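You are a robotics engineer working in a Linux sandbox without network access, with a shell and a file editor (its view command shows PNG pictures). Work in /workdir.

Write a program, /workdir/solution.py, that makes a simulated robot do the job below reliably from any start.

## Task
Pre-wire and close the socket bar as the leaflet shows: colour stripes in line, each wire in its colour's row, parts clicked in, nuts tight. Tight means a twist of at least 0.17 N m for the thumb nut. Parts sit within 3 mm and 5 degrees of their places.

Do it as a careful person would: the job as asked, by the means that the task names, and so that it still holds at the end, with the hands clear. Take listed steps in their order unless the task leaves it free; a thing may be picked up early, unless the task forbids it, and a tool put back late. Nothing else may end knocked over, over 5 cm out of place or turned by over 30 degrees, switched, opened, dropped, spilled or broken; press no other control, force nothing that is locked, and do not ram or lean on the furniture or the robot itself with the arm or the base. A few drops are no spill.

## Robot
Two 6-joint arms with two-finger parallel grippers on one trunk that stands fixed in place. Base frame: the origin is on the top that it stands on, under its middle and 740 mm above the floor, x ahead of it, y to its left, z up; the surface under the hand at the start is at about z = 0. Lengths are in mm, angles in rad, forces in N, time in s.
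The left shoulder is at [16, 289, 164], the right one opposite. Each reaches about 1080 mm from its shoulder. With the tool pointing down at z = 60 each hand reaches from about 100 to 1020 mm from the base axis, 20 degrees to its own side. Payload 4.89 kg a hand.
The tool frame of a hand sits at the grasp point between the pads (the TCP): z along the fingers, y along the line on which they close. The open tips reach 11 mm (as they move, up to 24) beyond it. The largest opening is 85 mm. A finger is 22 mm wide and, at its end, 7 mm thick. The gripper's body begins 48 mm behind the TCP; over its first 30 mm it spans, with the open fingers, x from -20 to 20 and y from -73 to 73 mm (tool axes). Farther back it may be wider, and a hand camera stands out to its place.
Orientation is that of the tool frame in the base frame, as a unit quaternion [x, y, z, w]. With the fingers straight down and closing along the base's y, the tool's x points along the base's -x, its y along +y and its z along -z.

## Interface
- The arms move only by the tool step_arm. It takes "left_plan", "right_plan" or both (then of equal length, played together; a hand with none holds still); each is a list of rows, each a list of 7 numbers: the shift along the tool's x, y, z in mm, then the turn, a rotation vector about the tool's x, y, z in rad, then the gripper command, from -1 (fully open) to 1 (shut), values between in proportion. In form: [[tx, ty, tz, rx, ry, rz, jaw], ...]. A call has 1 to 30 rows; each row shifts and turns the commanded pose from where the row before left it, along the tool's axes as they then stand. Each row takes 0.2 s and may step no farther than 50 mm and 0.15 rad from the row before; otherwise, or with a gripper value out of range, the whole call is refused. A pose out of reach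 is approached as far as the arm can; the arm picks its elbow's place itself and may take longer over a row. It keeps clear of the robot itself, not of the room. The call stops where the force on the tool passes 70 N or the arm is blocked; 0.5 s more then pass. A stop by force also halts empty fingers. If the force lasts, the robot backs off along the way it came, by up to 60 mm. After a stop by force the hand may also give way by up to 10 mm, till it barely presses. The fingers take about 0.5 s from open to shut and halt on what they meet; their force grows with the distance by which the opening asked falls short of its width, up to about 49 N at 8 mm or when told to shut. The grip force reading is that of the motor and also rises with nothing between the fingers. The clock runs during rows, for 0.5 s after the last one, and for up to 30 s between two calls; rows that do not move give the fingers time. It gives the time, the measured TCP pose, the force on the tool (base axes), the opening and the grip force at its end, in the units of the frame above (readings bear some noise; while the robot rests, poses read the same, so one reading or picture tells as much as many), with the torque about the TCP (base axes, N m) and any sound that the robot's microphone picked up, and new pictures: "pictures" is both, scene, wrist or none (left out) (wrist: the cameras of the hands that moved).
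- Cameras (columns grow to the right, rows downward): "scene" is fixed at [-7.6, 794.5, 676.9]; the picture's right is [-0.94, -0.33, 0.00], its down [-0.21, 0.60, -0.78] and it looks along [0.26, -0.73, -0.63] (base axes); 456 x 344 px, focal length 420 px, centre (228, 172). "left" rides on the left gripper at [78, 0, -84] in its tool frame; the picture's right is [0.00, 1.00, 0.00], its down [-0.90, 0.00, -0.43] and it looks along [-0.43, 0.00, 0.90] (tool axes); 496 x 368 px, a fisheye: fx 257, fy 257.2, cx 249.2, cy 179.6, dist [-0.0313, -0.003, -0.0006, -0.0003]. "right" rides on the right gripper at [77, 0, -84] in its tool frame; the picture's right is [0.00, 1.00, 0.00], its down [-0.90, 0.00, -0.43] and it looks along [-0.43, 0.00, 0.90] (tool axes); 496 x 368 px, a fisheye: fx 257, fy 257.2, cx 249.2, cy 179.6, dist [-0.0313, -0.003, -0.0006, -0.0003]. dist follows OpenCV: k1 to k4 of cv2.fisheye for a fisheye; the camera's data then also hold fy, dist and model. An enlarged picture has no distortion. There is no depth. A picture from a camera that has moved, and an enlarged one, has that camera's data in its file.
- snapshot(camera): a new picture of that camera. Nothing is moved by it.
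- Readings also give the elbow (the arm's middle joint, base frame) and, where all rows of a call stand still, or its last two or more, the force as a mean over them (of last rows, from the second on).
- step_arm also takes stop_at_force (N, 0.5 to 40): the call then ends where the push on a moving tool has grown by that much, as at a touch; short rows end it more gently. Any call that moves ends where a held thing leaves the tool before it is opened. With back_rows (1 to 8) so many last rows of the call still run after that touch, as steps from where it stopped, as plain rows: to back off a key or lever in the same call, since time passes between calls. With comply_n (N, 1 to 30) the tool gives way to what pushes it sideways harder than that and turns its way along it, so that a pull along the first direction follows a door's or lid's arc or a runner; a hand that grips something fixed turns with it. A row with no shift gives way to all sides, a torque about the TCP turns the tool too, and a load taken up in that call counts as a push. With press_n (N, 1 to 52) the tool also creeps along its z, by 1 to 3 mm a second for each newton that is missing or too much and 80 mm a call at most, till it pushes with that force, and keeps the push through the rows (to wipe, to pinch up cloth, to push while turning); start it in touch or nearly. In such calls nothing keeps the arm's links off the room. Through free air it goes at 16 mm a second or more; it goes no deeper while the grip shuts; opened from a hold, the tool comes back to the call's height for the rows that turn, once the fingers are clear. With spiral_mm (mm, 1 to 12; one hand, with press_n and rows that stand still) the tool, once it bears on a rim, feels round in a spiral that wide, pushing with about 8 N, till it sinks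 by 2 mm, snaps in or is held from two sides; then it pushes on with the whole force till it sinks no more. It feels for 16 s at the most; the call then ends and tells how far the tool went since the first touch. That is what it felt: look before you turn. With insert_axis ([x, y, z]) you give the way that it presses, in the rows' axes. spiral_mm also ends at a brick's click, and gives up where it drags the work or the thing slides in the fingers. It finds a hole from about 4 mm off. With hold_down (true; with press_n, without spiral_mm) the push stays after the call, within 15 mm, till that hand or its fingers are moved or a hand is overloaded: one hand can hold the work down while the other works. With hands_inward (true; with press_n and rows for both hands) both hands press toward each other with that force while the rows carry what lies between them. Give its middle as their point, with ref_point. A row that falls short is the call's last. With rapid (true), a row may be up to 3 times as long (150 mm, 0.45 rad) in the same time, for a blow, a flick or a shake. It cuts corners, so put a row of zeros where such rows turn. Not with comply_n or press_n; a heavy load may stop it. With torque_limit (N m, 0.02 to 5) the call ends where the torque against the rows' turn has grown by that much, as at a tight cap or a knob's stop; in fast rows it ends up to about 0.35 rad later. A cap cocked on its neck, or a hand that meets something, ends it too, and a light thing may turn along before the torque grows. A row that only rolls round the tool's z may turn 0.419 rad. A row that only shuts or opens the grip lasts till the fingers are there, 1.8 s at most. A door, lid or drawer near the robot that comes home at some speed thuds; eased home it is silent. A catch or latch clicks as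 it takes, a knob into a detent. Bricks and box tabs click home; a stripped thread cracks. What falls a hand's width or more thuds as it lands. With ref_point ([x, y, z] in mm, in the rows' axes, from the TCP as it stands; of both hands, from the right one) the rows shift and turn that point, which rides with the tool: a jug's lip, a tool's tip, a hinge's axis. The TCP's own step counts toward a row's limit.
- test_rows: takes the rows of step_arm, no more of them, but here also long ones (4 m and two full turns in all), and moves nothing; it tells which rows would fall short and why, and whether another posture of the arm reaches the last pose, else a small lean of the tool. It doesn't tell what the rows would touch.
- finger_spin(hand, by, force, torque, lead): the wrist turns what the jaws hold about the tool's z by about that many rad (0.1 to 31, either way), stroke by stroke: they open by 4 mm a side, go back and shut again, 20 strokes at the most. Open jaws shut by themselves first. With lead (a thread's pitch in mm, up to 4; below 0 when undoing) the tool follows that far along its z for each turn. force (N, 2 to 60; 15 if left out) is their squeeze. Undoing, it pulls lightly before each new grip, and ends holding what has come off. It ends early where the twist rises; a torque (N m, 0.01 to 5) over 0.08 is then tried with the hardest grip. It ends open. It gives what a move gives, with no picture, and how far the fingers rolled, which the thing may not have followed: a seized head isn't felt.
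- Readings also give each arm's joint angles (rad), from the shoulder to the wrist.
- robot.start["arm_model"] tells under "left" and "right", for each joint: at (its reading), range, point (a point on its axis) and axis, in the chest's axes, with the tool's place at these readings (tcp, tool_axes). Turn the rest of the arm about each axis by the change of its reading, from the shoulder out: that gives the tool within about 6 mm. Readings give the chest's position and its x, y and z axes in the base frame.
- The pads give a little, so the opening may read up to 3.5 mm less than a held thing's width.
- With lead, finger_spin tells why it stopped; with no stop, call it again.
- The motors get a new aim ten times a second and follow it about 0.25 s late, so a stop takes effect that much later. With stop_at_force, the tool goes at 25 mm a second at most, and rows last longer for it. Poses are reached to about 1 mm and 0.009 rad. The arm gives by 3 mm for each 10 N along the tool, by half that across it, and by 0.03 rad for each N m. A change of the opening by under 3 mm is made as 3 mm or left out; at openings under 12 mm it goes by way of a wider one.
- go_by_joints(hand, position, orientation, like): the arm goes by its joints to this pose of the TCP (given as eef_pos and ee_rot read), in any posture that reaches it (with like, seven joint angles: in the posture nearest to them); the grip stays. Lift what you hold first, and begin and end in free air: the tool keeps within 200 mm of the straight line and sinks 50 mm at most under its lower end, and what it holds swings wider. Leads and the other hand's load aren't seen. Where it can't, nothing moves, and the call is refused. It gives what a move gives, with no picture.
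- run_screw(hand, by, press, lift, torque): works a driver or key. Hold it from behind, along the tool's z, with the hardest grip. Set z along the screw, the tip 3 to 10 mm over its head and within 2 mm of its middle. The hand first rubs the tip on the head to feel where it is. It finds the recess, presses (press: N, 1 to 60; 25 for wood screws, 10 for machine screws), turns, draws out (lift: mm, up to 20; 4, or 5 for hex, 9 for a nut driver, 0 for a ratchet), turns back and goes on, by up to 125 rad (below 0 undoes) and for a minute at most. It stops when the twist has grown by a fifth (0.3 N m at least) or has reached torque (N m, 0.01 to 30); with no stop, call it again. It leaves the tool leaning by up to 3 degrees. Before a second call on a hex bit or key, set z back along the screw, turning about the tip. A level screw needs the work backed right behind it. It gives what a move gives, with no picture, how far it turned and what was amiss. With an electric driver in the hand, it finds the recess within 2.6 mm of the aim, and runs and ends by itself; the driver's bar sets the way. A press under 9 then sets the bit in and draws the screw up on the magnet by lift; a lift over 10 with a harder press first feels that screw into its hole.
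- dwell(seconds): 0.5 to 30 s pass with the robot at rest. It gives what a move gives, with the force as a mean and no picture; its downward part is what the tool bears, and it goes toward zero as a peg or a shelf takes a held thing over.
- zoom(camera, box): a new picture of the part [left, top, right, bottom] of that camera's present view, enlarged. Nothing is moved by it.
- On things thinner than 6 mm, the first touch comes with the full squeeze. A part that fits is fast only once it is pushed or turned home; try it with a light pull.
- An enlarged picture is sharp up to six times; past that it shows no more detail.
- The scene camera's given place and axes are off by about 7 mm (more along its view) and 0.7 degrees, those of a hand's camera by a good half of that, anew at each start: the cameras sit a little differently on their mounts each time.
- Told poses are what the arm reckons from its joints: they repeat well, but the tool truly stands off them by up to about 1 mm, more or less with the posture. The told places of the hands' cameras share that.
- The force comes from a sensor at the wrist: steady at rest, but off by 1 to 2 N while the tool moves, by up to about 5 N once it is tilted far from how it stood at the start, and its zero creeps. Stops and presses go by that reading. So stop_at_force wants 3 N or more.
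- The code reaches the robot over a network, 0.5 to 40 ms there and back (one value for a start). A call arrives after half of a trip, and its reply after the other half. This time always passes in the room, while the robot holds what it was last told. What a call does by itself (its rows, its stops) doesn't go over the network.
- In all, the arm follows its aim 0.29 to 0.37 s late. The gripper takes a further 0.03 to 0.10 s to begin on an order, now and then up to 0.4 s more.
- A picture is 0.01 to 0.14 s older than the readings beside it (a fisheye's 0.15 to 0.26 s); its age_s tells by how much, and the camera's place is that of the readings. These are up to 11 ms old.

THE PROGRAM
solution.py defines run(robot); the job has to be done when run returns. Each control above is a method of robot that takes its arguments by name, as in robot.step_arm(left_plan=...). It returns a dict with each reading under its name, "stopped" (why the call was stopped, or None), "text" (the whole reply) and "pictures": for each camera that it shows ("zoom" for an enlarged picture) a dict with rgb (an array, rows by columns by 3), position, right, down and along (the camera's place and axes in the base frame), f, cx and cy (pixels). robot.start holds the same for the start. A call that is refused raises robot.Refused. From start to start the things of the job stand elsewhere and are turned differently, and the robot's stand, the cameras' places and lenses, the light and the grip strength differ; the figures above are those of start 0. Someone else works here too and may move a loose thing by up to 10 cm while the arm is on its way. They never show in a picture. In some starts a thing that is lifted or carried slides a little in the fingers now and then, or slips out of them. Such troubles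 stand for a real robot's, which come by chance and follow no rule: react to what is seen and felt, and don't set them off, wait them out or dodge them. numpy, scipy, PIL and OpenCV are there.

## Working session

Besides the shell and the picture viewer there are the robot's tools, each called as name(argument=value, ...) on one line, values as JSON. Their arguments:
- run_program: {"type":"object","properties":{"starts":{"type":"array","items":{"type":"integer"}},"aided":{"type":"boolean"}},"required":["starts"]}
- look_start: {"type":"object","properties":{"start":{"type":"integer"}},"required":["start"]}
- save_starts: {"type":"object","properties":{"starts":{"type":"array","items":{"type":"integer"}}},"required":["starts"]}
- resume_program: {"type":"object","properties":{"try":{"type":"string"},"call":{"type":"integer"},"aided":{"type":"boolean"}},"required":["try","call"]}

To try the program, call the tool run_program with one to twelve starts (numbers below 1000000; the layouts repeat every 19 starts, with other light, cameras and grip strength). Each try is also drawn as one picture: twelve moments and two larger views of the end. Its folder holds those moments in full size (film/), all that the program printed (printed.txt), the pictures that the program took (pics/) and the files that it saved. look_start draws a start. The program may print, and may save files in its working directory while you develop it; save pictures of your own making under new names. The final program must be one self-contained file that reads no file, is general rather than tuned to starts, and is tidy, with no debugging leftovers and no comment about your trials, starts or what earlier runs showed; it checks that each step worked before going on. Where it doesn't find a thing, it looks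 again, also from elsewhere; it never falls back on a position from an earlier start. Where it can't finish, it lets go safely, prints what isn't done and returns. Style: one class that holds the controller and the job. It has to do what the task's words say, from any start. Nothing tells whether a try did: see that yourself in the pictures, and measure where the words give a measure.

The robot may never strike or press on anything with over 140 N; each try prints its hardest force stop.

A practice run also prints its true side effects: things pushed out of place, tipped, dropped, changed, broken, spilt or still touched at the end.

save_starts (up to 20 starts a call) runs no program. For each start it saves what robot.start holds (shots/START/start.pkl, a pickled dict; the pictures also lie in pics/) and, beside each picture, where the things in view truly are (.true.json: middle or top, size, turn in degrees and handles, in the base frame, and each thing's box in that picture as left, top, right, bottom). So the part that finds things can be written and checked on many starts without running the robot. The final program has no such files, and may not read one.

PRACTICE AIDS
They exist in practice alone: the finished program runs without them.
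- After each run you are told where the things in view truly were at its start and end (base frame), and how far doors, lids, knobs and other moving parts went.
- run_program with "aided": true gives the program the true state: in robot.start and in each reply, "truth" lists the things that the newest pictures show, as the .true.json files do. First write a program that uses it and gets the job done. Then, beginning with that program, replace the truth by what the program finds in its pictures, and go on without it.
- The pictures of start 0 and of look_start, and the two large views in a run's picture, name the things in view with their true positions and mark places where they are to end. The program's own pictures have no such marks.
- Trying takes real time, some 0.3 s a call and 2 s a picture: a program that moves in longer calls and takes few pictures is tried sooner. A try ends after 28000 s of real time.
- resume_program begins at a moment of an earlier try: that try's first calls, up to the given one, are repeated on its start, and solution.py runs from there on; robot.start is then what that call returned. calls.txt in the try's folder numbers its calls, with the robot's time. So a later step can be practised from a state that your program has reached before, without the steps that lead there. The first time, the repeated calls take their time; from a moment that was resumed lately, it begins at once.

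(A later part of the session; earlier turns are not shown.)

View /workdir/dev/a.png

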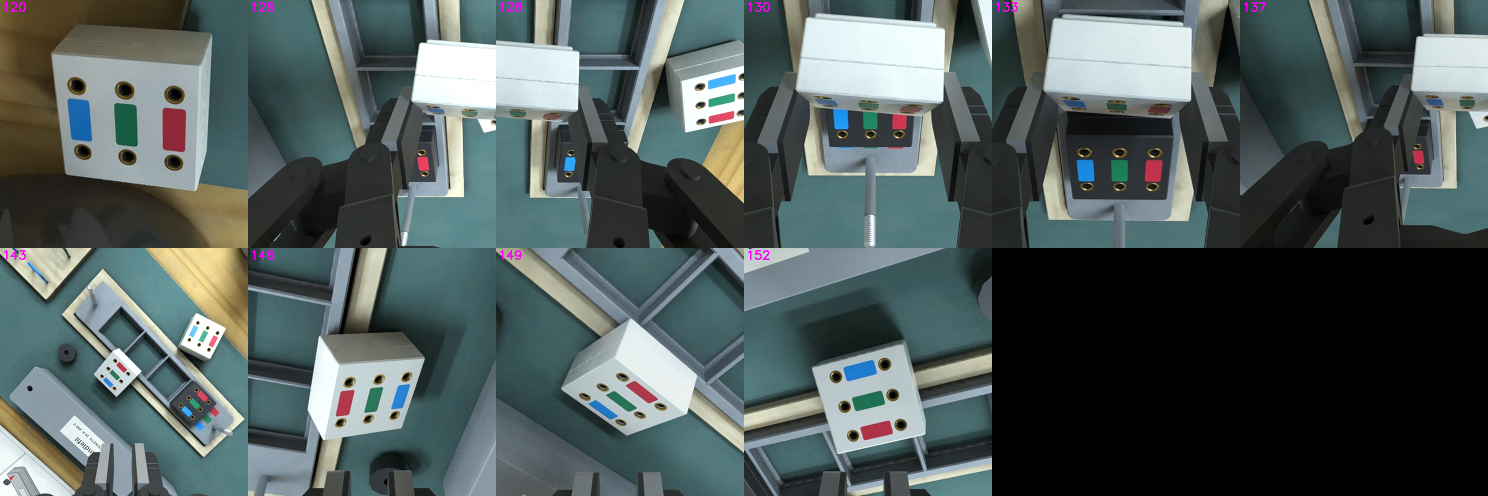

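```bash
cd /workdir && wc -l src/*.py dev/dbg.py && cat src/a_geom.py src/b_parts.py
```

```text
  398 src/a_geom.py
  487 src/b_parts.py
  230 src/c_ctrl.py
  246 src/d_look.py
   73 src/e_plan.py
  243 src/f_job.py
   64 dev/dbg.py
 1741 total
"""Assembles the socket bar: modules, link wires, tail wires, back cover, cable bush, thumb nuts.

Lengths are in mm and poses are 4x4 matrices. Every part has its x axis along the bar, toward the
end with the colour patches, and its z axis up; the red row then lies at +y. The origin of a wire
is at its lower tips, that of any other part in the middle of its top face.
"""
from dataclasses import dataclass, replace
from itertools import combinations, product

import cv2
import numpy as np
from numpy.linalg import inv, norm
from scipy.ndimage import binary_fill_holes
from scipy.optimize import least_squares
from scipy.spatial.transform import Rotation

HANDS = ("left", "right")
OTHER = {"left": "right", "right": "left"}
SIDE = {"left": -1, "right": 1}
WRIST_OFFSET = 134.0
CARRY_HEIGHT = 60.0
STIFFNESS = 3.0
FINGER_ROOM = 11.0
PICK_HOVER = 55.0
NUT_TORQUE = 0.25
ROWS = {"green": 0.0, "red": 15.0, "blue": -15.0}
PLATE_TOP = 20.5
MAT_TOP = -12.5
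RACK_TOP = -2.5
LEAFLET_Y = -215.0
PATCH_X = 105.5
WINDOWS_X = (72.0, 24.0, -24.0, -72.0)
TAILS_X = 84.0
LABEL_X = -20.0
STUDS_X = (-122.0, 122.0)
SURVEY_X = (400, 250, 80, -90, -260)
STUD_HEIGHT = 53.2
MODULE_TOP = 14.4
COVER_TOP = 41.0
BUSH_TOP = 51.6
NUT_TOP = 56.0
HOLE_X = 12.0
HOLE_DEPTH = 9.5
WIRE_RADIUS = 1.65
CORE_RADIUS = 0.87
CORE_LENGTH = 10.0
LINK_HEIGHT = 28.7
BEND_RADIUS = 5.0
# Turn against the bar, pitch, distance and sideways offset of the views that calibrate a camera.
CALIBRATION_VIEWS = ((-1.6, 0.0, 280, 0), (-1.3, 0.5, 215, -70), (-0.6, -0.15, 215, 0),
                     (0.0, 0.45, 300, -90), (0.6, -0.15, 215, 0), (1.3, 0.5, 215, 70),
                     (1.8, 0.1, 230, 70))


# ---------------------------------------------------------------- geometry

def pose(position=(0, 0, 0), rotvec=(0, 0, 0)):
    result = np.eye(4)
    result[:3, :3] = cv2.Rodrigues(np.array(rotvec, float))[0]
    result[:3, 3] = position
    return result


def shift(x=0.0, y=0.0, z=0.0):
    return pose((x, y, z))


def upright(position, yaw):
    return pose(position, (0, 0, yaw))


def pointing_down(position, yaw=0.0, pitch=0.0):
    """Tool pose with the fingers down; its camera stands behind it, as seen along yaw."""
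    return upright(position, yaw) @ pose(rotvec=(0, np.pi + pitch, 0))


def transform(frame, points):
    return np.asarray(points, float) @ frame[:3, :3].T + frame[:3, 3]


def rotvec_of(frame):
    return Rotation.from_matrix(frame[:3, :3]).as_rotvec()


def yaw_of(frame):
    return np.arctan2(frame[1, 0], frame[0, 0])


def heading_of(tool):
    """The yaw of pointing_down that leads to a tool pose."""
    return np.arctan2(-tool[0, 1], tool[1, 1])


def tilt_of(frame):
    return np.arccos(np.clip(frame[2, 2], -1, 1))


def distance(first, second):
    return norm(first[:3, 3] - second[:3, 3])


def angle_between(first, second):
    return norm(rotvec_of(inv(first) @ second))


def interpolate(start, path, step, turn):
    """Poses from start straight through those of path, no farther apart than a step and a turn."""
    poses = [start]
    for goal in path:
        here = poses[-1]
        way, spin = goal[:3, 3] - here[:3, 3], rotvec_of(inv(here) @ goal)
        count = int(max(norm(way) / step, norm(spin) / turn)) + 1
        poses += [shift(*(part * way)) @ here @ pose(rotvec=part * spin) for part in np.linspace(0, 1, count + 1)[1:]]
    return poses


def wrap(angle):
    return (angle + np.pi) % (2 * np.pi) - np.pi


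def unit(vectors):
    return vectors / norm(vectors, axis=-1, keepdims=True)


# ---------------------------------------------------------------- boxes
# A box is its lowest and its highest corner; a solid is a pose with a stack of boxes in it.

def box(x, y, z):
    """Each axis is given as a range or as a half width."""
    return np.array([(-span, span) if np.isscalar(span) else span for span in (x, y, z)], float).T


def corners(boxes):
    return np.array([corner for each in boxes for corner in product(*each.T)])


def edge_points(each):
    """Points along the edges of a box."""
    return np.vstack([np.linspace(a, b, int(norm(b - a) / 3) + 2)
                      for a, b in combinations(corners([each]), 2) if np.sum(a != b) == 1])


def least_gap(boxes, points):
    """The least distance from boxes to points in their frame; below zero where one is inside."""
    beyond = np.maximum(boxes[:, None, 0] - points, points - boxes[:, None, 1])
    gaps = norm(np.maximum(beyond, 0), axis=2) + np.minimum(beyond.max(2), 0)
    return gaps.min(initial=100.0)


def hidden_by(frame, boxes, eye, points):
    eye, points = transform(inv(frame), eye), transform(inv(frame), points)
    crossings = (boxes[:, :, None] - eye) / (points - eye + 1e-9)
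    enter, leave = crossings.min(1).max(2), crossings.max(1).min(2)
    return np.any((enter < leave) & (enter < 1) & (enter > 0), 0)


def arm_length(height):
    """How far from its base an arm can hold its wrist at a height."""
    return 925 - (height - 250) ** 2 / 950


def tip_reach(opening):
    """How far the finger tips stand beyond the TCP."""
    return np.sqrt(57.0 ** 2 - (opening / 2 - 6.2) ** 2) - 33.0


def gripper_boxes(opening, closing_to=85.0):
    """Fingers with the room that they sweep, linkage, body, camera and wrist in the tool frame."""
    shut, inner = min(opening, closing_to) / 2, opening / 2
    tip = tip_reach(2 * shut)
    finger = [(11, 6.5, (tip - 38, tip)), (8, 13.5, (tip - 44, tip - 6.5)),
              (14, 20, (tip - 44, tip - 39))]
    boxes = [box(x, sorted((s * shut, s * (inner + y))), z) for x, y, z in finger for s in (1, -1)]
    return np.array(boxes + [box(14, inner + 32, (-48, tip - 44)),
                             box(19, min(73, inner + 42), (-60, tip - 55)),
                             box(20, 73, (-100, -48)), box((-56, 100), 20, (-123, -80)),
                             box(45, 45, (-260, -95))])


# ---------------------------------------------------------------- cameras
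# A view is a picture with its camera's true pose and the solids that may hide things in it.

def camera_pose(picture):
    result = shift(*picture["position"])
    axes = np.column_stack([picture["right"], picture["down"], picture["along"]])
    result[:3, :3] = Rotation.from_matrix(axes).as_matrix()
    return result


def project(view, points):
    x, y, z = np.moveaxis((points - view["pose"][:3, 3]) @ view["pose"][:3, :3], -1, 0)
    if view.get("model") == "fisheye":
        radius = np.hypot(x, y) + 1e-9
        angle = np.arctan2(radius, z)
        bent = angle * (1 + sum(k * angle ** (2 * i + 2) for i, k in enumerate(view["dist"])))
        x, y = x * bent / radius, y * bent / radius
    else:
        x, y = x / np.maximum(z, 1), y / np.maximum(z, 1)
    return np.stack([view["cx"] - 0.5 + view["f"] * x,
                     view["cy"] - 0.5 + view.get("fy", view["f"]) * y], -1)


def point_at(view, pixel, height):
    """The point at a height that a pixel of an enlarged picture shows."""
    eye = view["pose"][:3, 3]
    ray = view["pose"][:3, :3] @ (*(pixel - (view["cx"], view["cy"])), view["f"])
    return eye + ray * (height - eye[2]) / ray[2]


def sample(image, pixels):
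    pixels = pixels.astype(np.float32)
    return cv2.remap(image, pixels[..., 0], pixels[..., 1], cv2.INTER_LINEAR)


def in_sight(view, points, solids=(), margin=2):
    pixels, size = project(view, points), np.array(view["rgb"].shape[1::-1])
    seen = np.all((pixels > margin) & (pixels < size - 1 - margin), -1)
    for frame, boxes in [*view["solids"], *solids]:
        seen &= ~hidden_by(frame, boxes, view["pose"][:3, 3], points)
    return seen


def pixel_size(view, point):
    return norm(point - view["pose"][:3, 3]) / view["f"]


def rectify(view, plane, half_size, cell):
    """The view laid flat on a plane's xy, black where it shows nothing, and each cell's place."""
    xs, ys = (np.arange(-half, half + cell / 2, cell) for half in half_size)
    grid = np.stack(np.meshgrid(xs, ys, [0.0]), -1)[:, :, 0]
    points = transform(plane, grid)
    seen = in_sight(view, points.reshape(-1, 3)).reshape(*grid.shape[:2], 1)
    return (sample(view["rgb"], project(view, points)) + np.float32(0.1)) * seen, grid


def covered_by(view, solids):
    """The pixels of a view that lie within the outlines of solids."""
    covered = np.zeros(view["rgb"].shape[:2], np.uint8)
    for frame, each in solids:
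        points = transform(frame, edge_points(each))
        points = points[transform(inv(view["pose"]), points)[:, 2] > 20]
        if len(points):
            cv2.fillConvexPoly(covered, cv2.convexHull(project(view, points).astype(np.int32)), 1)
    return covered > 0


def colour_strength(image, colour):
    red, green, blue = np.moveaxis(np.log(image.astype(np.float32) + 12), -1, 0)
    if colour == "red":
        return np.minimum((red - np.maximum(green, blue)) / 0.38, (red + blue - 2 * green) / 0.5)
    if colour == "blue":
        return np.minimum((blue - red) / 0.62, (blue - green) / 0.18)
    return np.minimum((green - red) / 0.55, (green - blue) / 0.12)


def blobs(mask, grid, smallest, largest):
    """The cells, in plane coordinates, of every patch of the mask whose area is within limits."""
    count, labels, stats, _ = cv2.connectedComponentsWithStats(mask.astype(np.uint8))
    area = stats[:, cv2.CC_STAT_AREA] * (grid[0, 1, 0] - grid[0, 0, 0]) ** 2
    return [grid[labels == i] for i in range(1, count) if smallest <= area[i] <= largest]


# ---------------------------------------------------------------- outlines and their fit
# An outline is an array of rows: a point, the edge's direction there, and a signed radius that is
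# zero for a sharp edge and otherwise stands for one flank of a round rod.

def line(start, end, radius=0.0, gap=1.0):
    start, end = np.array(start, float), np.array(end, float)
    count = max(2, int(norm(end - start) / gap))
    points = np.linspace(start, end, count)
    flanks = (radius, -radius) if radius else (0.0,)
    return np.vstack([np.c_[points, np.tile([*unit(end - start), r], (count, 1))] for r in flanks])


def circle(x, y, z, radius, count=16, start=0.0, end=2 * np.pi):
    angle = start + (np.arange(count) + 0.5) * (end - start) / count
    cos, sin, zero = np.cos(angle), np.sin(angle), np.zeros(count)
    return np.c_[x + radius * cos, y + radius * sin, zero + z, -sin, cos, zero, zero]


def rectangle(x, y, z, length, width, corner=1.5, gap=1.0):
    a, b = length / 2, width / 2
    return np.vstack([line((x - a + corner, y + s * b, z), (x + a - corner, y + s * b, z), gap=gap)
                      for s in (1, -1)] +
                     [line((x + s * a, y - b + corner, z), (x + s * a, y + b - corner, z), gap=gap)
                      for s in (1, -1)])


def rounded(z, length, width, radius):
    """A rectangle round the z axis whose corners are arcs."""
    arcs = [circle(x * (length / 2 - radius), y * (width / 2 - radius), z, radius, 6,
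                   i * np.pi / 2, (i + 1) * np.pi / 2)
            for i, (x, y) in enumerate(((1, 1), (-1, 1), (-1, -1), (1, -1)))]
    return np.vstack([rectangle(0, 0, z, length, width, radius - 0.1), *arcs])


def moved(outline, frame):
    return np.c_[transform(frame, outline[:, :3]), outline[:, 3:6] @ frame[:3, :3].T, outline[:, 6]]


def outline_points(view, outline, frame):
    points = transform(frame, outline[:, :3])
    along = outline[:, 3:6] @ frame[:3, :3].T
    across = unit(np.cross(along, points - view["pose"][:3, 3]))
    return points + across * outline[:, 6:], along, across


def edge_image(view, colour):
    """The smoothed picture, with a further channel that brings out a wire's colour."""
    if ("edges", colour) not in view:
        image = np.sqrt(view["rgb"].astype(np.float32) + 8)
        if colour:
            image = np.dstack([0.6 * image, 5 * np.clip(colour_strength(view["rgb"], colour), 0.3, 1.3)])
        view["edges", colour] = cv2.GaussianBlur(image, (0, 0), 1.0)
    return view["edges", colour]


def find_edges(view, outline, frame, reach, colour=None):
    """For each outline point: the nearby edge's pixel, its normal in pixels a mm, and its worth."""
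    points, along, across = outline_points(view, outline, frame)
    pixels = project(view, points)
    tangent = unit(project(view, points + 0.1 * along) - pixels)
    normal = tangent[:, ::-1] * (1, -1)
    normal *= np.sum((project(view, points + across) - pixels) * normal, 1, keepdims=True)
    step = 0.7 / np.median(norm(normal, axis=1))
    offsets = np.arange(-int(reach / step) - 3, int(reach / step) + 4) * step
    profile = sample(edge_image(view, colour), pixels[:, None] + offsets[:, None] * normal[:, None])
    rise = profile[:, 2:] - profile[:, :-2]
    slope = norm(rise, axis=2)
    if colour:
        slope *= rise[..., 3] * np.sign(outline[:, 6:]) < 0.05
    offsets = offsets[1:-1]
    peaks = (slope[:, 1:-1] >= slope[:, :-2]) & (slope[:, 1:-1] > slope[:, 2:])
    merit = np.sqrt(slope[:, 1:-1]) * peaks * np.exp(-0.7 * (offsets[1:-1] / reach) ** 2)
    best, index = merit.argmax(1) + 1, np.arange(len(points))
    before, peak, after = slope[index, best - 1], slope[index, best], slope[index, best + 1]
    found = offsets[best] + step * 0.5 * (after - before) / (2 * peak - before - after + 1e-6)
    worth = np.clip(peak / 0.5, 0, 1) * (peak > 0.1) * (merit.max(1) > 0)
    return pixels + np.clip(found, -2 * reach, 2 * reach)[:, None] * normal, normal, worth


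def edge_errors(view, outline, frame, edges):
    pixels, normal, _ = edges
    miss = project(view, outline_points(view, outline, frame)[0]) - pixels
    return np.sum(miss * normal, 1) / np.sum(normal ** 2, 1)


@dataclass
class Shape:
    """An outline, the boxes with which the thing hides parts of it, and a wire's colour."""
    outline: np.ndarray
    body: np.ndarray = None
    colour: str = None

    def visible(self, view, frame):
        solids = [] if self.body is None else [(frame, self.body)]
        return self.outline[in_sight(view, outline_points(view, self.outline, frame)[0], solids, 8)]


EVIDENCE = 600.0
FREE = (20, 20, 20, 0.5, 0.5, 0.5)
LEVEL = (20, 20, 20, 0, 0, 0.5)


def fit(views, shape, guess, slack=FREE, reaches=(2.0, 1.0, 0.5), pivot=np.eye(4)):
    """Pose near guess at which a shape lies on the views' edges, and the share of it that does.

    slack tells how far the pose may well differ from guess, along and about the axes of pivot, a
    frame within the shape.
    """
    slack, change = np.array(slack, float), np.zeros(6)
    before, after = guess @ pivot, inv(pivot)

    def placed(values):
        return before @ pose(*(values * slack).reshape(2, 3)) @ after

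    def misses(values):
        frame = placed(values)
        return np.concatenate([edge_errors(v, o, frame, e) for (v, o), e in zip(seen, edges)])

    for reach in reaches:
        seen = [(view, shape.visible(view, placed(change))) for view in views]
< truncated lines 392-616 >
...lour, y in ROWS.items()]
STEPS += [(COVER, shift(z=COVER_TOP)), (BUSH, shift(TAILS_X, 0, BUSH_TOP))]
STEPS += [(NUT, shift(x, 0, NUT_TOP)) for x in STUDS_X]


class Obstacles:
    """Boxes, each with its pose, that the gripper has to keep clear of."""

    def __init__(self, solids):
        self.inverses = np.array([inv(frame) for frame, _ in solids])
        self.boxes = np.array([each for _, each in solids])
        self.points = np.vstack([transform(frame, edge_points(each)) for frame, each in solids])

    def gap(self, tool, boxes):
        points = transform(tool, corners(boxes))
        points = points @ self.inverses[:, :3, :3].transpose(0, 2, 1) + self.inverses[:, None, :3, 3]
        near = self.points[norm(self.points - tool[:3, 3], axis=1) < 170]
        return min(least_gap(self.boxes, points), least_gap(boxes, transform(inv(tool), near)))


# ---------------------------------------------------------------- telling parts in a picture

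def floor_at(bar, point):
    """The point of the table, mat, jig or rack that lies under a point."""
    x, y, _ = transform(inv(bar), point)
    tops = [each[1, 2] for each in (MAT, JIG, RACK) if np.all((each[0, :2] < (x, y)) & ((x, y) < each[1, :2]))]
    return transform(bar, (x, y, max(tops, default=-PLATE_TOP)))


def tones(image):
    """Brightness, greenness and warmth, each against that of the mat."""
    values = np.log(cv2.blur(image, (3, 3)) + 8) @ np.array([[1, 1, 1], [-1.5, 3, -1.5], [3, 0, -3]]).T / 3
    mat = values[(values[..., 1] > 0.1) & (values[..., 2] < -0.1)]
    return np.moveaxis(values - (np.median(mat, 0) if len(mat) > 200 else (4.6, 0.17, -0.33)), -1, 0)


def spots(view, plane, radius, masks, smallest, largest):
    """Middle, direction and area of the whole patches on a plane that masks picks by their tones."""
    cell = max(0.4, pixel_size(view, plane[:3, 3]))
    image, grid = rectify(view, plane, (radius, radius), cell)
    disc = cv2.getStructuringElement(cv2.MORPH_ELLIPSE, (int(7 / cell) | 1,) * 2)
    unseen = np.pad(image[1:-1, 1:-1, 0] == 0, 1, constant_values=True).astype(np.uint8)
    for mask in masks(*tones(image)):
        mask = cv2.morphologyEx(binary_fill_holes(mask & ~unseen).astype(np.uint8), cv2.MORPH_OPEN, disc)
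        for cells in blobs(mask | cv2.dilate(unseen, disc), grid, smallest, largest):
            points = transform(plane, cells)
            x, y = np.linalg.eigh(np.cov(points[:, :2].T))[1][:, 1]
            yield points.mean(0), np.arctan2(y, x), len(cells) * cell ** 2


def find_stripes(view, plane, radius, cell):
    """Poses on a plane of every red, green and blue triple of stripes or patches."""
    image, grid = rectify(view, plane, (radius, radius), cell)
    reds, blues = ([cells.mean(0) for cells in blobs(colour_strength(image, c) > 0.9, grid, 30, 260)]
                   for c in ("red", "blue"))
    found = []
    for red, blue in product(reds, blues):
        middle, across = (red + blue) / 2, red - blue
        between = sample(view["rgb"], project(view, transform(plane, [[middle]])))
        if 22 < norm(across) < 38 and colour_strength(between, "green").item() > 0.5:
            found.append(plane @ upright(middle, np.arctan2(-across[0], across[1])))
    return found


def find_plate(view, point, radius):
    """Pose of the frame's plate, whose patches are sought around a point, or None."""
    fits = [fit([view], PLATE, patches @ shift(-PATCH_X), LEVEL, (4.0, 2.0, 1.0))
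            for patches in find_stripes(view, shift(*point), radius, 0.8)]
    return max([(None, 0.55), *fits], key=lambda result: result[1])[0]


def refine(views, kind, guess, reach=3.0, level=False):
    """Pose and share of a part that lies near guess; it is set level if it is nearly so."""
    finest = max(0.6, pixel_size(views[0], guess[:3, 3]))
    reaches, focus = np.geomspace(reach, finest, 4), shift(*kind.focus[0])
    if tilt_of(guess) > 0.2:
        return fit(views, kind.shape, guess, (2, 2, 2, 0.1, 0.1, 0.1 * (kind.turns < 8)), reaches, focus)
    if kind.is_wire:
        return fit(views, kind.shape, guess, kind.slack, reaches)
    if not level:
        guess, share = fit(views, kind.shape, guess, kind.slack, reaches, focus)
        if tilt_of(guess) > 0.08:
            return guess, share
    guess = upright((guess @ focus)[:3, 3], yaw_of(guess)) @ inv(focus)
    return fit(views, kind.shape, guess, (*kind.slack[:3], 0, 0, kind.slack[5]), reaches[0 if level else 2:], focus)


def beside(guess, radius):
    """A pose, and six more in a ring around it."""
    return [guess] + [shift(radius * np.cos(a), radius * np.sin(a)) @ guess for a in np.arange(6) * np.pi / 3]


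def best_fit(attempt, guesses):
    """The best pose and share that attempt gives for the guesses, of which the first is the likeliest."""
    best = attempt(guesses[0])
    bound = best[1] + 0.08
    for guess in guesses[1:]:
        if best[1] < 0.82:
            result = attempt(guess)
            if result[1] > max(bound, best[1]):
                best = result
    return best


def find_modules(view, ground, radius):
    for guess in find_stripes(view, ground @ shift(z=24), radius, 0.7):
        body = transform(guess, [[(x, y, 0) for x in (-19, 0, 19) for y in (-7.5, 7.5)]])
        bright = tones(view["rgb"].astype(np.float32))[0].astype(np.float32)
        yield Part(SWITCH if np.median(sample(bright, project(view, body))) < 0.2 else SOCKET, guess)


def find_cover(view, ground, radius):
    """The cover is told by its white label on a grey body, and its direction by the dark slot."""
    def white(bright, _, warm):
        return [(bright > level) & (warm < 0.45) for level in (0.5, 0.6, 0.7)]

    def tone(guess, xs):
        points = transform(guess, [[(x, y, 0) for x in xs for y in (-13, -8, 8, 13)]])
        return np.median(sample(toned, project(view, points)), 1)[0]

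    toned = np.dstack(tones(view["rgb"].astype(np.float32))).astype(np.float32)
    for middle, yaw, _ in spots(view, ground @ shift(z=COVER_TOP), radius, white, 1500, 2700):
        for guess in (upright(middle, yaw + turn) @ shift(-LABEL_X) for turn in ALONG):
            near, far, slot = tone(guess, (35, 60, 105)), tone(guess, (-70, -90)), tone(guess, (TAILS_X,))
            grey = min(near[0], far[0]) > 0.2 and max(near[1], far[1]) < -0.06 and np.abs(near - far).max() < 0.3
            if grey and slot[0] < near[0] - 0.4 and in_sight(view, transform(guess, [(TAILS_X + 10, 0, 0)])).all():
                found, share = fit([view], COVER.shape, guess, LEVEL, (4.0, 2.0, 1.0), shift(LABEL_X))
                if share > 0.5:
                    yield Part(COVER, found)


def find_black_parts(view, ground, radius):
    def black(bright, green, warm):
        return [(bright < -0.1) & (green < -0.075) & (warm < 0.55)]

    for middle, yaw, area in spots(view, ground @ shift(z=9), radius, black, 180, 1700):
        kind = NUT if area < 800 else BUSH
        yield Part(kind, kind.resting(middle - (0, 0, 9), yaw + np.pi / 2, kind.rests[0]))


def wire_tint(view, colour):
    """How much each pixel stands out from its surroundings in a wire's colour."""
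    tint = np.clip(colour_strength(cv2.blur(view["rgb"], (3, 3)), colour), 0, 1.2)
    size = int(9 / pixel_size(view, view["point"])) | 1
    return cv2.morphologyEx(tint, cv2.MORPH_TOPHAT, np.ones((size, size), np.uint8))


def find_standing_wires(views, bar):
    """The wires that stand in the rack."""
    xs, ys = (np.arange(*span) for span in RACK.T[:2])
    feet = np.stack(np.meshgrid(xs, ys, [RACK_TOP - CORE_LENGTH]), -1)[:, :, 0]
    link = [(x, 0, LINK_HEIGHT) for x in (-7, -2, 2, 7)] + [(x, 0, z) for x in (-HOLE_X, HOLE_X) for z in (14, 21)]
    tail = [(0, 0, z) for z in range(13, 65, 7)]
    leans = list(product(np.linspace(-0.07, 0.07, 5), np.linspace(-0.07, 0.07, 5), [0]))
    found = []
    for colour in ROWS:
        tints = [wire_tint(view, colour) for view in views]
        for kind, spine, turns, count in ((LINKS[colour], link, leans[2::5], 3), (TAILS[colour], tail, leans, 1)):
            scores = np.array([np.min([
                np.mean([sample(tint, project(view, transform(bar, feet + point)))
                         for point in transform(pose(rotvec=lean), spine)], 0)
                for view, tint in zip(views, tints)], 0) for lean in turns])
            for _ in range(count):
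                for part in found:
                    scores[:, norm(transform(bar, feet) - part.pose[:3, 3], axis=2) < 28] = 0
                lean, row, column = np.unravel_index(scores.argmax(), scores.shape)
                if scores.max() > 0.42:
                    guess = bar @ pose(feet[row, column], turns[lean])
                    found.append(Part(kind, refine(views, kind, guess, 2.0)[0]))
    return found


# ---------------------------------------------------------------- parts that may lie in any way

def shade_masks(view, shade):
    """The pixels that surely have a part's shade, and those that may have it in poor light."""
    if shade in ROWS:
        return [wire_tint(view, shade) > level for level in (0.4, 0.3)]
    bright, green, warm = tones(view["rgb"].astype(np.float32))
    grey = (green < -0.075) & (warm < 0.55)
    if shade == "black":
        masks = grey & (bright < -0.05), grey & (bright < 0.2) | (bright < -0.7)
    else:
        masks = grey & (bright > 0.55) & (warm < 0.41), grey & (bright > -0.4)
    return [binary_fill_holes(mask) for mask in masks]


def find_strays(view, kind, alike, others):
    """The pixels of each patch that may be a part, the nearest to the view's aim first.

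    What the solids alike cover is left out. A patch is given with and without what the others cover.
    """
    fingers = [(tool, each) for tool, boxes in view["solids"] for each in boxes]
    free = shade_masks(view, kind.shade)[0] & ~covered_by(view, alike + fingers)
    cell, pixels = pixel_size(view, view["point"]), np.dstack(np.indices(free.shape)[::-1])
    disc = cv2.getStructuringElement(cv2.MORPH_ELLIPSE, (int(7 / cell) | 1,) * 2)
    face, found = np.prod(np.sort(np.ptp(kind.extent, axis=0))[1:]) / cell ** 2, []
    for handicap, mask in ((0, free & ~covered_by(view, others)), (10, free)):
        mask = cv2.morphologyEx(mask.astype(np.uint8), cv2.MORPH_CLOSE if kind.is_wire else cv2.MORPH_OPEN, disc)
        found += [(cell * norm(patch.mean(0) - project(view, view["point"])) + handicap, patch)
                  for patch in blobs(mask, pixels, (0.06 if kind.is_wire else 0.2) * face, 2.5 * face)]
    return [patch for _, patch in sorted(found, key=lambda each: each[0])]


def misfit_of(views, kind, alike=(), others=()):
    """A function that tells for stacks of hull points how far they lie off a part's shade in the
    views, and how far the nearest stray patch juts out beyond them. The shade counts for less where
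    a solid alike accounts for it, and its lack where another one may hide the part."""
    def away(mask):
        return cv2.distanceTransform((~mask).astype(np.uint8), cv2.DIST_L2, 5)

    directions, fields = circle(0, 0, 0, 1)[:, :2].T, []
    for view in views:
        mask, cell = shade_masks(view, kind.shade)[1], pixel_size(view, view["point"])
        field = np.minimum(cell * away(mask & ~covered_by(view, alike)), cell * away(mask) + 0.8)
        field = np.minimum(field, np.where(covered_by(view, others), 2.5, 99)).astype(np.float32)
        spans = [(patch @ directions).max(0) for patch in find_strays(view, kind, list(alike), others)]
        fields.append((view, cell, np.log1p(field) - np.float32(np.log(100)), spans[0] if spans else -np.inf))

    def misfit(points):
        off = jutting = 0
        for view, cell, field, span in fields:
            pixels = project(view, points)
            off += sample(field, pixels).mean(-1) + np.log(100)
            beyond = cell * (span - (pixels @ directions).max(-2)) - (2 if kind.is_wire else 0.7)
            jutting += np.log1p(np.maximum(beyond, 0)).mean(-1)
        return np.array([off, jutting]) / len(views)

    return misfit


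def find_module_tops(views, kind, point):
    """Rough poses of the modules near a point whose stripes two views show at the same place."""
    pairs = []
    for ground in (shift(*point) @ shift(z=z) for z in range(-30, 12, 4)):
        seen = [[part.pose for part in find_modules(view, ground, 45) if part.kind is kind] for view in views]
        pairs += [(distance(a, b), a) for first, second in combinations(seen, 2) for a, b in product(first, second)]
    return [top for apart, top in sorted(pairs, key=lambda pair: pair[0]) if apart < 5]


def search_pose(misfit, kind, centre):
    """The pose of a part near centre with the least misfit, climbed to from many turns."""
    random, middle = np.random.default_rng(0), kind.hull.mean(0)
    turns = Rotation.random(400, random_state=0).as_matrix()
    places, costs = np.tile(centre, (400, 1)), np.full(400, np.inf)
    for count, spread in enumerate(np.geomspace(10, 0.15, 240)):
        scale = spread * random.random((400, 1))
        spin = scale * random.normal(size=(400, 3)) / norm(kind.hull - middle, axis=1).max()
        new_turns = Rotation.from_rotvec(spin).as_matrix() @ turns
        new_places = places + scale * random.normal(size=(400, 3))
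        new_costs = misfit((kind.hull - middle) @ new_turns.transpose(0, 2, 1) + new_places[:, None]).sum(0)
        better = new_costs < costs
        turns[better], places[better], costs[better] = new_turns[better], new_places[better], new_costs[better]
        if count % 40 == 39:
            kept = np.tile(costs.argsort()[:100], 4)
            turns, places, costs = turns[kept], places[kept], costs[kept]
    found = shift(*places[0])
    found[:3, :3] = turns[0]
    return found @ shift(*-middle), costs[0]


def settle_pose(views, kind, rough):
    """Pose and share of a part whose hull lies at rough; its marks tell which way round it is."""
    middle = shift(*kind.hull.mean(0))
    turns = [(0, 0, 0)] if kind in LINKS.values() else [(0, 0, 0), (np.pi, 0, 0)]
    turns += [(0, np.pi, 0), (0, 0, np.pi)] if kind is COVER else []
    guesses = [rough @ middle @ pose(rotvec=turn) @ inv(middle) for turn in turns]
    if kind.turns == 8:
        guesses = [guess @ upright((0, 0, 0), np.arctan2(guess[2, 1], guess[2, 0])) for guess in guesses]
    if kind in MODULES:
        marked = [face for guess, view in product(guesses, views) if transform(inv(guess), view["pose"][:3, 3])[2] > 40
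                  for face in find_stripes(view, guess, 30, 0.5)]
        if not marked:
            return min(guesses, key=lambda guess: max(transform(inv(guess), view["pose"][:3, 3])[2]
                                                      for view in views)), 0.0
        guesses = marked[:1]
    if kind in TAILS.values():
        guesses = [max(guesses, key=lambda guess: guess[2, 2])]
    return max((refine(views, kind, guess) for guess in guesses), key=lambda result: result[1])
```

```bash
cd /workdir && sed -n 385,400p src/a_geom.py && sed -n 1,225p src/b_parts.py
```

```text
            return guess, 0.0
        edges = [find_edges(view, part, placed(change), reach, shape.colour) for view, part in seen]
        worth = np.concatenate([e[2] for e in edges])
        for widths in reach * np.geomspace(0.8, 0.25, 8).reshape(2, 4):
            errors, step = misses(change), np.zeros(6)
            slopes = np.column_stack([misses(change + nudge) - errors for nudge in 1e-3 * np.eye(6)]) * 1e3
            for width in widths:
                weights = EVIDENCE / len(worth) * worth / (1 + ((errors + slopes @ step) / width) ** 2) ** 2
                weighted = slopes.T * weights
                step = -np.linalg.solve(weighted @ slopes + np.eye(6), weighted @ errors + change)
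            change = change + step
    close = max(0.42, pixel_size(views[0], before[:3, 3]))
    matched = (np.abs(misses(change)) < close) & (worth > 0)
    return placed(change), matched.sum() / max(len(matched), 0.2 * len(shape.outline))


# ---------------------------------------------------------------- the parts

@dataclass(eq=False)
class Grip:
    """A tool pose in a part's frame, and the part's width between the pads.

    A grip that isn't firm won't do for the seat; a shallow one wants the tips right on the floor.
    """
    tool: np.ndarray
    width: float
    cost: float
    firm: bool = True
    shallow: bool = False

    def rolled(self, roll):
        """The tool pose with the closing line tipped by roll; the squeeze sets a block square again."""
        pads = shift(z=tip_reach(self.width) - 6)
        return self.tool @ pads @ pose(rotvec=(roll, 0, 0)) @ inv(pads)


@dataclass(eq=False)
class Kind:
    """A sort of part.

    It has so many equal turns about z and may be laid on the faces that rests turn down. The points
    of hull span what has its shade. Its pose is uncertain by slack and is told by the ball focus. On
    the way to its seat it is sighted at the height hover, may touch from entry on, and has to go
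    without force as far as home; then it is pushed with the forces of pushes till it clicks.
    """
    name: str
    shade: str
    extent: np.ndarray
    hull: np.ndarray
    shape: Shape
    grips: list
    focus: tuple
    surround: float
    hover: float
    entry: float
    home: float
    pushes: tuple = (20, 30, 42)
    turns: int = 1
    slack: tuple = FREE
    rests: tuple = ((0, 0, 0),)

    @property
    def is_wire(self):
        return self.shade in ROWS

    def resting(self, place, yaw, rest):
        """Pose of the part as it lies with its middle over a point of the floor."""
        turned = pose(rotvec=rest)
        points = transform(turned, corners([self.extent]))
        return upright(place, yaw) @ shift(*-points.mean(0)[:2], -points[:, 2].min()) @ turned


@dataclass(eq=False)
class Part:
    """A part, with the close views that have measured it where it lies and the grips tried on it."""
    kind: Kind
    pose: np.ndarray
    views: tuple = ()
    tried: tuple = ()

    @property
    def racked(self):
        return self.kind.is_wire and tilt_of(self.pose) < 0.2 and self.pose[2, 3] < PLATE_TOP - 5

    @property
    def middle(self):
        return transform(self.pose, self.kind.extent.mean(0))


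def grips(centre, width, yaws, depths, offsets=(0,), cost=0.0, firm=True):
    """Grips from all sides round a closing line through centre; the tips pass it by a depth."""
    leans = np.r_[-0.13, 0.13, np.radians(np.arange(-180, 180, 15))]
    return [Grip(pointing_down(centre, yaw, lean) @ shift(offset, 0, depth - tip_reach(width)), width,
                 cost + depths.index(depth) + 0.1 * abs(offset), firm)
            for yaw, lean, depth, offset in product(yaws, leans, depths, offsets)]


def shallow_grips(height, width, yaws, leans):
    """Grips on a lying wire: only the pads' end or, with the fingers leaning, a corner passes its axis."""
    options = []
    for yaw, side, lean in product(yaws, (1, -1), np.radians(leans)):
        tool = pointing_down((0, 0, 0), yaw, side * (np.pi / 2 - lean))
        corner = transform(tool, (11 * side * np.sign(lean), 0, tip_reach(width)))
        place = transform(upright((0, 0, height), yaw), (-0.4 * side, 0, 0))
        options.append(Grip(shift(*(place - corner)) @ tool, width, 4 + 2 * (lean != 0), shallow=True))
    return options


def ring(radius, heights, count=12):
    return np.vstack([circle(0, 0, z, radius, count)[:, :3] for z in heights])


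def link_outline():
    straight, bend = HOLE_X - BEND_RADIUS, LINK_HEIGHT - BEND_RADIUS
    parts = [line((-straight, 0, LINK_HEIGHT), (straight, 0, LINK_HEIGHT), WIRE_RADIUS, 0.7)]
    angle = np.linspace(0.1, np.pi / 2 - 0.1, 8)
    sin, cos, zero = np.sin(angle), np.cos(angle), np.zeros(8)
    for s in (1, -1):
        parts += [line((s * HOLE_X, 0, CORE_LENGTH + 1.5), (s * HOLE_X, 0, bend), WIRE_RADIUS),
                  circle(s * HOLE_X, 0, CORE_LENGTH, WIRE_RADIUS, 20)]
        parts += [np.c_[s * (straight + BEND_RADIUS * sin), zero, bend + BEND_RADIUS * cos,
                        s * cos, zero, -sin, zero + r] for r in (WIRE_RADIUS, -WIRE_RADIUS)]
    return np.vstack(parts)


def link_kind(colour):
    outline = link_outline()
    legs = np.array([box((x - 1.1, x + 1.1), 1.1, (CORE_LENGTH, 16)) for x in (HOLE_X, -HOLE_X)])
    options = (grips((0, 0, 20), 27.3, ACROSS, (7, 3.7), (0, 4, -4)) +
               grips((0, 0, 24), 3.3, ALONG, (7.7,), (3.5, -3.5), cost=3) +
               shallow_grips(22.5, 27.3, ACROSS, (45, 52, 60)) + shallow_grips(18, 27.3, ACROSS, (0,)))
    return Kind(f"{colour} link", colour, box(13.65, WIRE_RADIUS, (0, 30.35)), outline[outline[:, 6] > 0][::2, :3],
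                Shape(outline, legs, colour), options, ((0, 0, 18), 24), surround=32, hover=35, entry=14, home=4,
                pushes=(20, 27), turns=2, slack=(3, 3, 0.5, 0.1, 0.005, 0.03), rests=((np.pi / 2, 0, 0),))


def tail_kind(colour):
    outline = np.vstack([line((0, 0, CORE_LENGTH + 1.5), (0, 0, 64), WIRE_RADIUS),
                         circle(0, 0, CORE_LENGTH, WIRE_RADIUS, 30)])
    shape = Shape(outline, np.array([box(1.1, 1.1, (CORE_LENGTH, 16))]), colour)
    options = (grips((0, 0, 60), 3.3, np.arange(8) * np.pi / 4, (15,), (0, 5, -5)) +
               shallow_grips(58, 3.3, ALONG, (45, 52, 60)) + shallow_grips(40, 3.3, ALONG, (0,)))
    hull = np.outer(np.r_[10, 10, 10:66:4, 66, 66], (0, 0, 1))
    return Kind(f"{colour} tail", colour, box(WIRE_RADIUS, WIRE_RADIUS, (0, 75)), hull, shape, options,
                ((0, 0, 35), 32), surround=32, hover=35, entry=14, home=4, pushes=(20, 27), turns=8,
                slack=(3, 3, 0.5, 0.1, 0.1, 0), rests=((0, np.pi / 2, 0),))


def module_kind(name, shade):
    outline = np.vstack([rectangle(0, y, 0, 15, 7) for y in ROWS.values()] +
                        [circle(x, y, 0, 3.05) for y in ROWS.values() for x in (HOLE_X, -HOLE_X)])
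    options = (grips((0, 0, -9), 45, ALONG + ACROSS, (2.5, 0)) +
               grips((0, 0, -9), 45, ALONG + ACROSS, (2.5,), (14, -14), cost=3, firm=False))
    sides = tuple(np.pi / 2 * np.array([(0, 0, 0), (1, 0, 0), (-1, 0, 0), (0, 1, 0), (0, -1, 0)]))
    shape = Shape(outline, np.array([box(22, 22, (-26, -0.5))]))
    return Kind(name, shade, box(22.5, 22.5, (-26, 0)), corners([box(22, 22, (-25.5, -0.5))]), shape,
                options, ((0, 0, 0), 34), surround=65, hover=45, entry=14, home=10.7, rests=sides)


def cover_kind():
    outline = np.vstack([rectangle(TAILS_X, 0, -0.7, 13.6, 43.5), rectangle(LABEL_X, 0, 0, 70, 30, gap=2),
                         rectangle(0, 0, -1, 272, 58, corner=6, gap=2.5)] +
                        [circle(x, 0, 0, 4.3, 24) for x in STUDS_X])
    options = (grips((22, 0, -15), 58, (np.pi,), (9,)) + grips((22, 0, -15), 58, (0,), (9,), cost=6) +
               grips((0, 0, -15), 58, ALONG, (9,), (60, -60), firm=False))
    return Kind("back cover", "white", box(136, 29, (-41, 0)), corners([box(134, 27, (-40, -1))]), Shape(outline),
                options, ((70, 0, 0), 80), surround=130, hover=95, entry=90, home=2.5, pushes=())


def bush_kind():
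    outline = np.vstack([rounded(-1.3, 19, 49.6, 4.4), rounded(-9, 19, 49.6, 4.4), rounded(-1.3, 5.9, 35.5, 2.95)])
    shape = Shape(outline, np.array([box(9.4, 22.5, (-8.8, -1.5)), box(7.3, 24.7, (-8.8, -1.5))]))
    options = grips((0, 0, -5), 19, ACROSS, (3.5, 0)) + grips((0, 0, -5), 50, ALONG, (3.5, 0), cost=2)
    hull = corners([box(9.3, 21, (-9, -1.3)), box(5.5, 24.6, (-9, -1.3)), box(6, 20, (-12.7, -0.3))])
    return Kind("cable bush", "black", box(9.5, 25.1, (-13, 0)), hull, shape, options, ((0, 0, -4), 36),
                surround=34, hover=52, entry=45, home=4, turns=2, slack=(20, 20, 2, 0.1, 0.1, 0.5),
                rests=((0, 0, 0), (0, np.pi / 2, 0), (0, -np.pi / 2, 0)))


def nut_kind():
    outline = np.vstack([circle(0, 0, -0.5, 12.2, 60), circle(0, 0, -11, 12.2, 60), circle(0, 0, -0.3, 3.25, 30),
                         line((0, 0, -10), (0, 0, -1), 12.2), line((0, 0, -14.5), (0, 0, -11.5), 4.8, 0.5),
                         circle(0, 0, -15, 4.8, 24)])
    body = np.array([box(11.8 * np.cos(a), 11.8 * np.sin(a), (-10.8, -0.7)) for a in np.linspace(0.2, 1.37, 5)] +
                    [box(3.2, 3.2, (-14.8, -11))])
    options = grips((0, 0, -5.5), 24.8, np.arange(8) * np.pi / 4, (6, 2))
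    return Kind("thumb nut", "black", box(12.4, 12.4, (-15, 0)), ring(12, (-10.8, -0.3)), Shape(outline, body),
                options, ((0, 0, -6), 24), surround=22, hover=42, entry=16, home=8, pushes=(), turns=8,
                slack=(5, 5, 2, 0.1, 0.1, 0), rests=((0, 0, 0), (0, np.pi / 2, 0)))


ALONG, ACROSS = (0.0, np.pi), (np.pi / 2, -np.pi / 2)
ROLLS = (0, 0.12, -0.12, 0.24, -0.24)
MODULES = SWITCH, SOCKET = module_kind("switch module", "black"), module_kind("socket module", "white")
LINKS = {colour: link_kind(colour) for colour in ROWS}
TAILS = {colour: tail_kind(colour) for colour in ROWS}
COVER, BUSH, NUT = cover_kind(), bush_kind(), nut_kind()

PATCHES = Shape(np.vstack([rectangle(PATCH_X, y, 0, 14, 9) for y in ROWS.values()]))
PLATE = Shape(np.vstack([PATCHES.outline, rectangle(0, 0, 0, 271.4, 57.2, 4, 3),
                         rectangle(0, 0, 0, 191.2, 46.2, 3, 3)]))
TAIL_ENDS = Shape(np.vstack([part for y in ROWS.values() for part in (
    line((TAILS_X, y, 47), (TAILS_X, y, 69), WIRE_RADIUS), line((TAILS_X, y, 73), (TAILS_X, y, 79), CORE_RADIUS))]))
STUDS = Shape(np.vstack([part for x in STUDS_X for part in (
    line((x, 0, 43), (x, 0, STUD_HEIGHT - 2), 3.0, 0.5), circle(x, 0, STUD_HEIGHT, 2.0, 24))]))

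# The work board and what stands behind it, in the bar's frame.
TABLE = box(900, 900, (-100, -PLATE_TOP))
MAT = box(380, (-195, 105), (-PLATE_TOP, MAT_TOP))
JIG = box(150, 41.5, (MAT_TOP, -3))
RACK = box((-365, -176), (-42, 83), (MAT_TOP, RACK_TOP))
FRAME = box(136, 29, (MAT_TOP, 0))
LEAFLET = (pose((20, LEAFLET_Y, -PLATE_TOP), (0.464, 0, 0)), box(240, (-80, 0), (0, 296)))
FIXTURES = [(np.eye(4), each) for each in (TABLE, MAT, JIG, RACK, FRAME)] + [LEAFLET]
FIXTURES += [(shift(x), box(3, 3, (0, STUD_HEIGHT))) for x in STUDS_X]

# The leaflet's steps. The first link of each colour stands next to a tail in the rack and can only
# be gripped flat, which takes free rows beside its seat. No other link has more than one neighbour.
LINK_ORDER = (("green", 48), ("red", 0), ("blue", -48), ("green", 0), ("green", -48),
              ("red", 48), ("red", -48), ("blue", 48), ("blue", 0))
STEPS = [(SWITCH if x == WINDOWS_X[0] else SOCKET, shift(x, 0, MODULE_TOP)) for x in WINDOWS_X]
STEPS += [(LINKS[colour], shift(x, ROWS[colour], MODULE_TOP - HOLE_DEPTH)) for colour, x in LINK_ORDER]
STEPS += [(TAILS[colour], shift(TAILS_X, y, MODULE_TOP - HOLE_DEPTH)) for colour, y in ROWS.items()]
STEPS += [(COVER, shift(z=COVER_TOP)), (BUSH, shift(TAILS_X, 0, BUSH_TOP))]
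STEPS += [(NUT, shift(x, 0, NUT_TOP)) for x in STUDS_X]


class Obstacles:
    """Boxes, each with its pose, that the gripper has to keep clear of."""

    def __init__(self, solids):
        self.inverses = np.array([inv(frame) for frame, _ in solids])
        self.boxes = np.array([each for _, each in solids])
        self.points = np.vstack([transform(frame, edge_points(each)) for frame, each in solids])

    def gap(self, tool, boxes):
        points = transform(tool, corners(boxes))
        points = points @ self.inverses[:, :3, :3].transpose(0, 2, 1) + self.inverses[:, None, :3, 3]
        near = self.points[norm(self.points - tool[:3, 3], axis=1) < 170]
```

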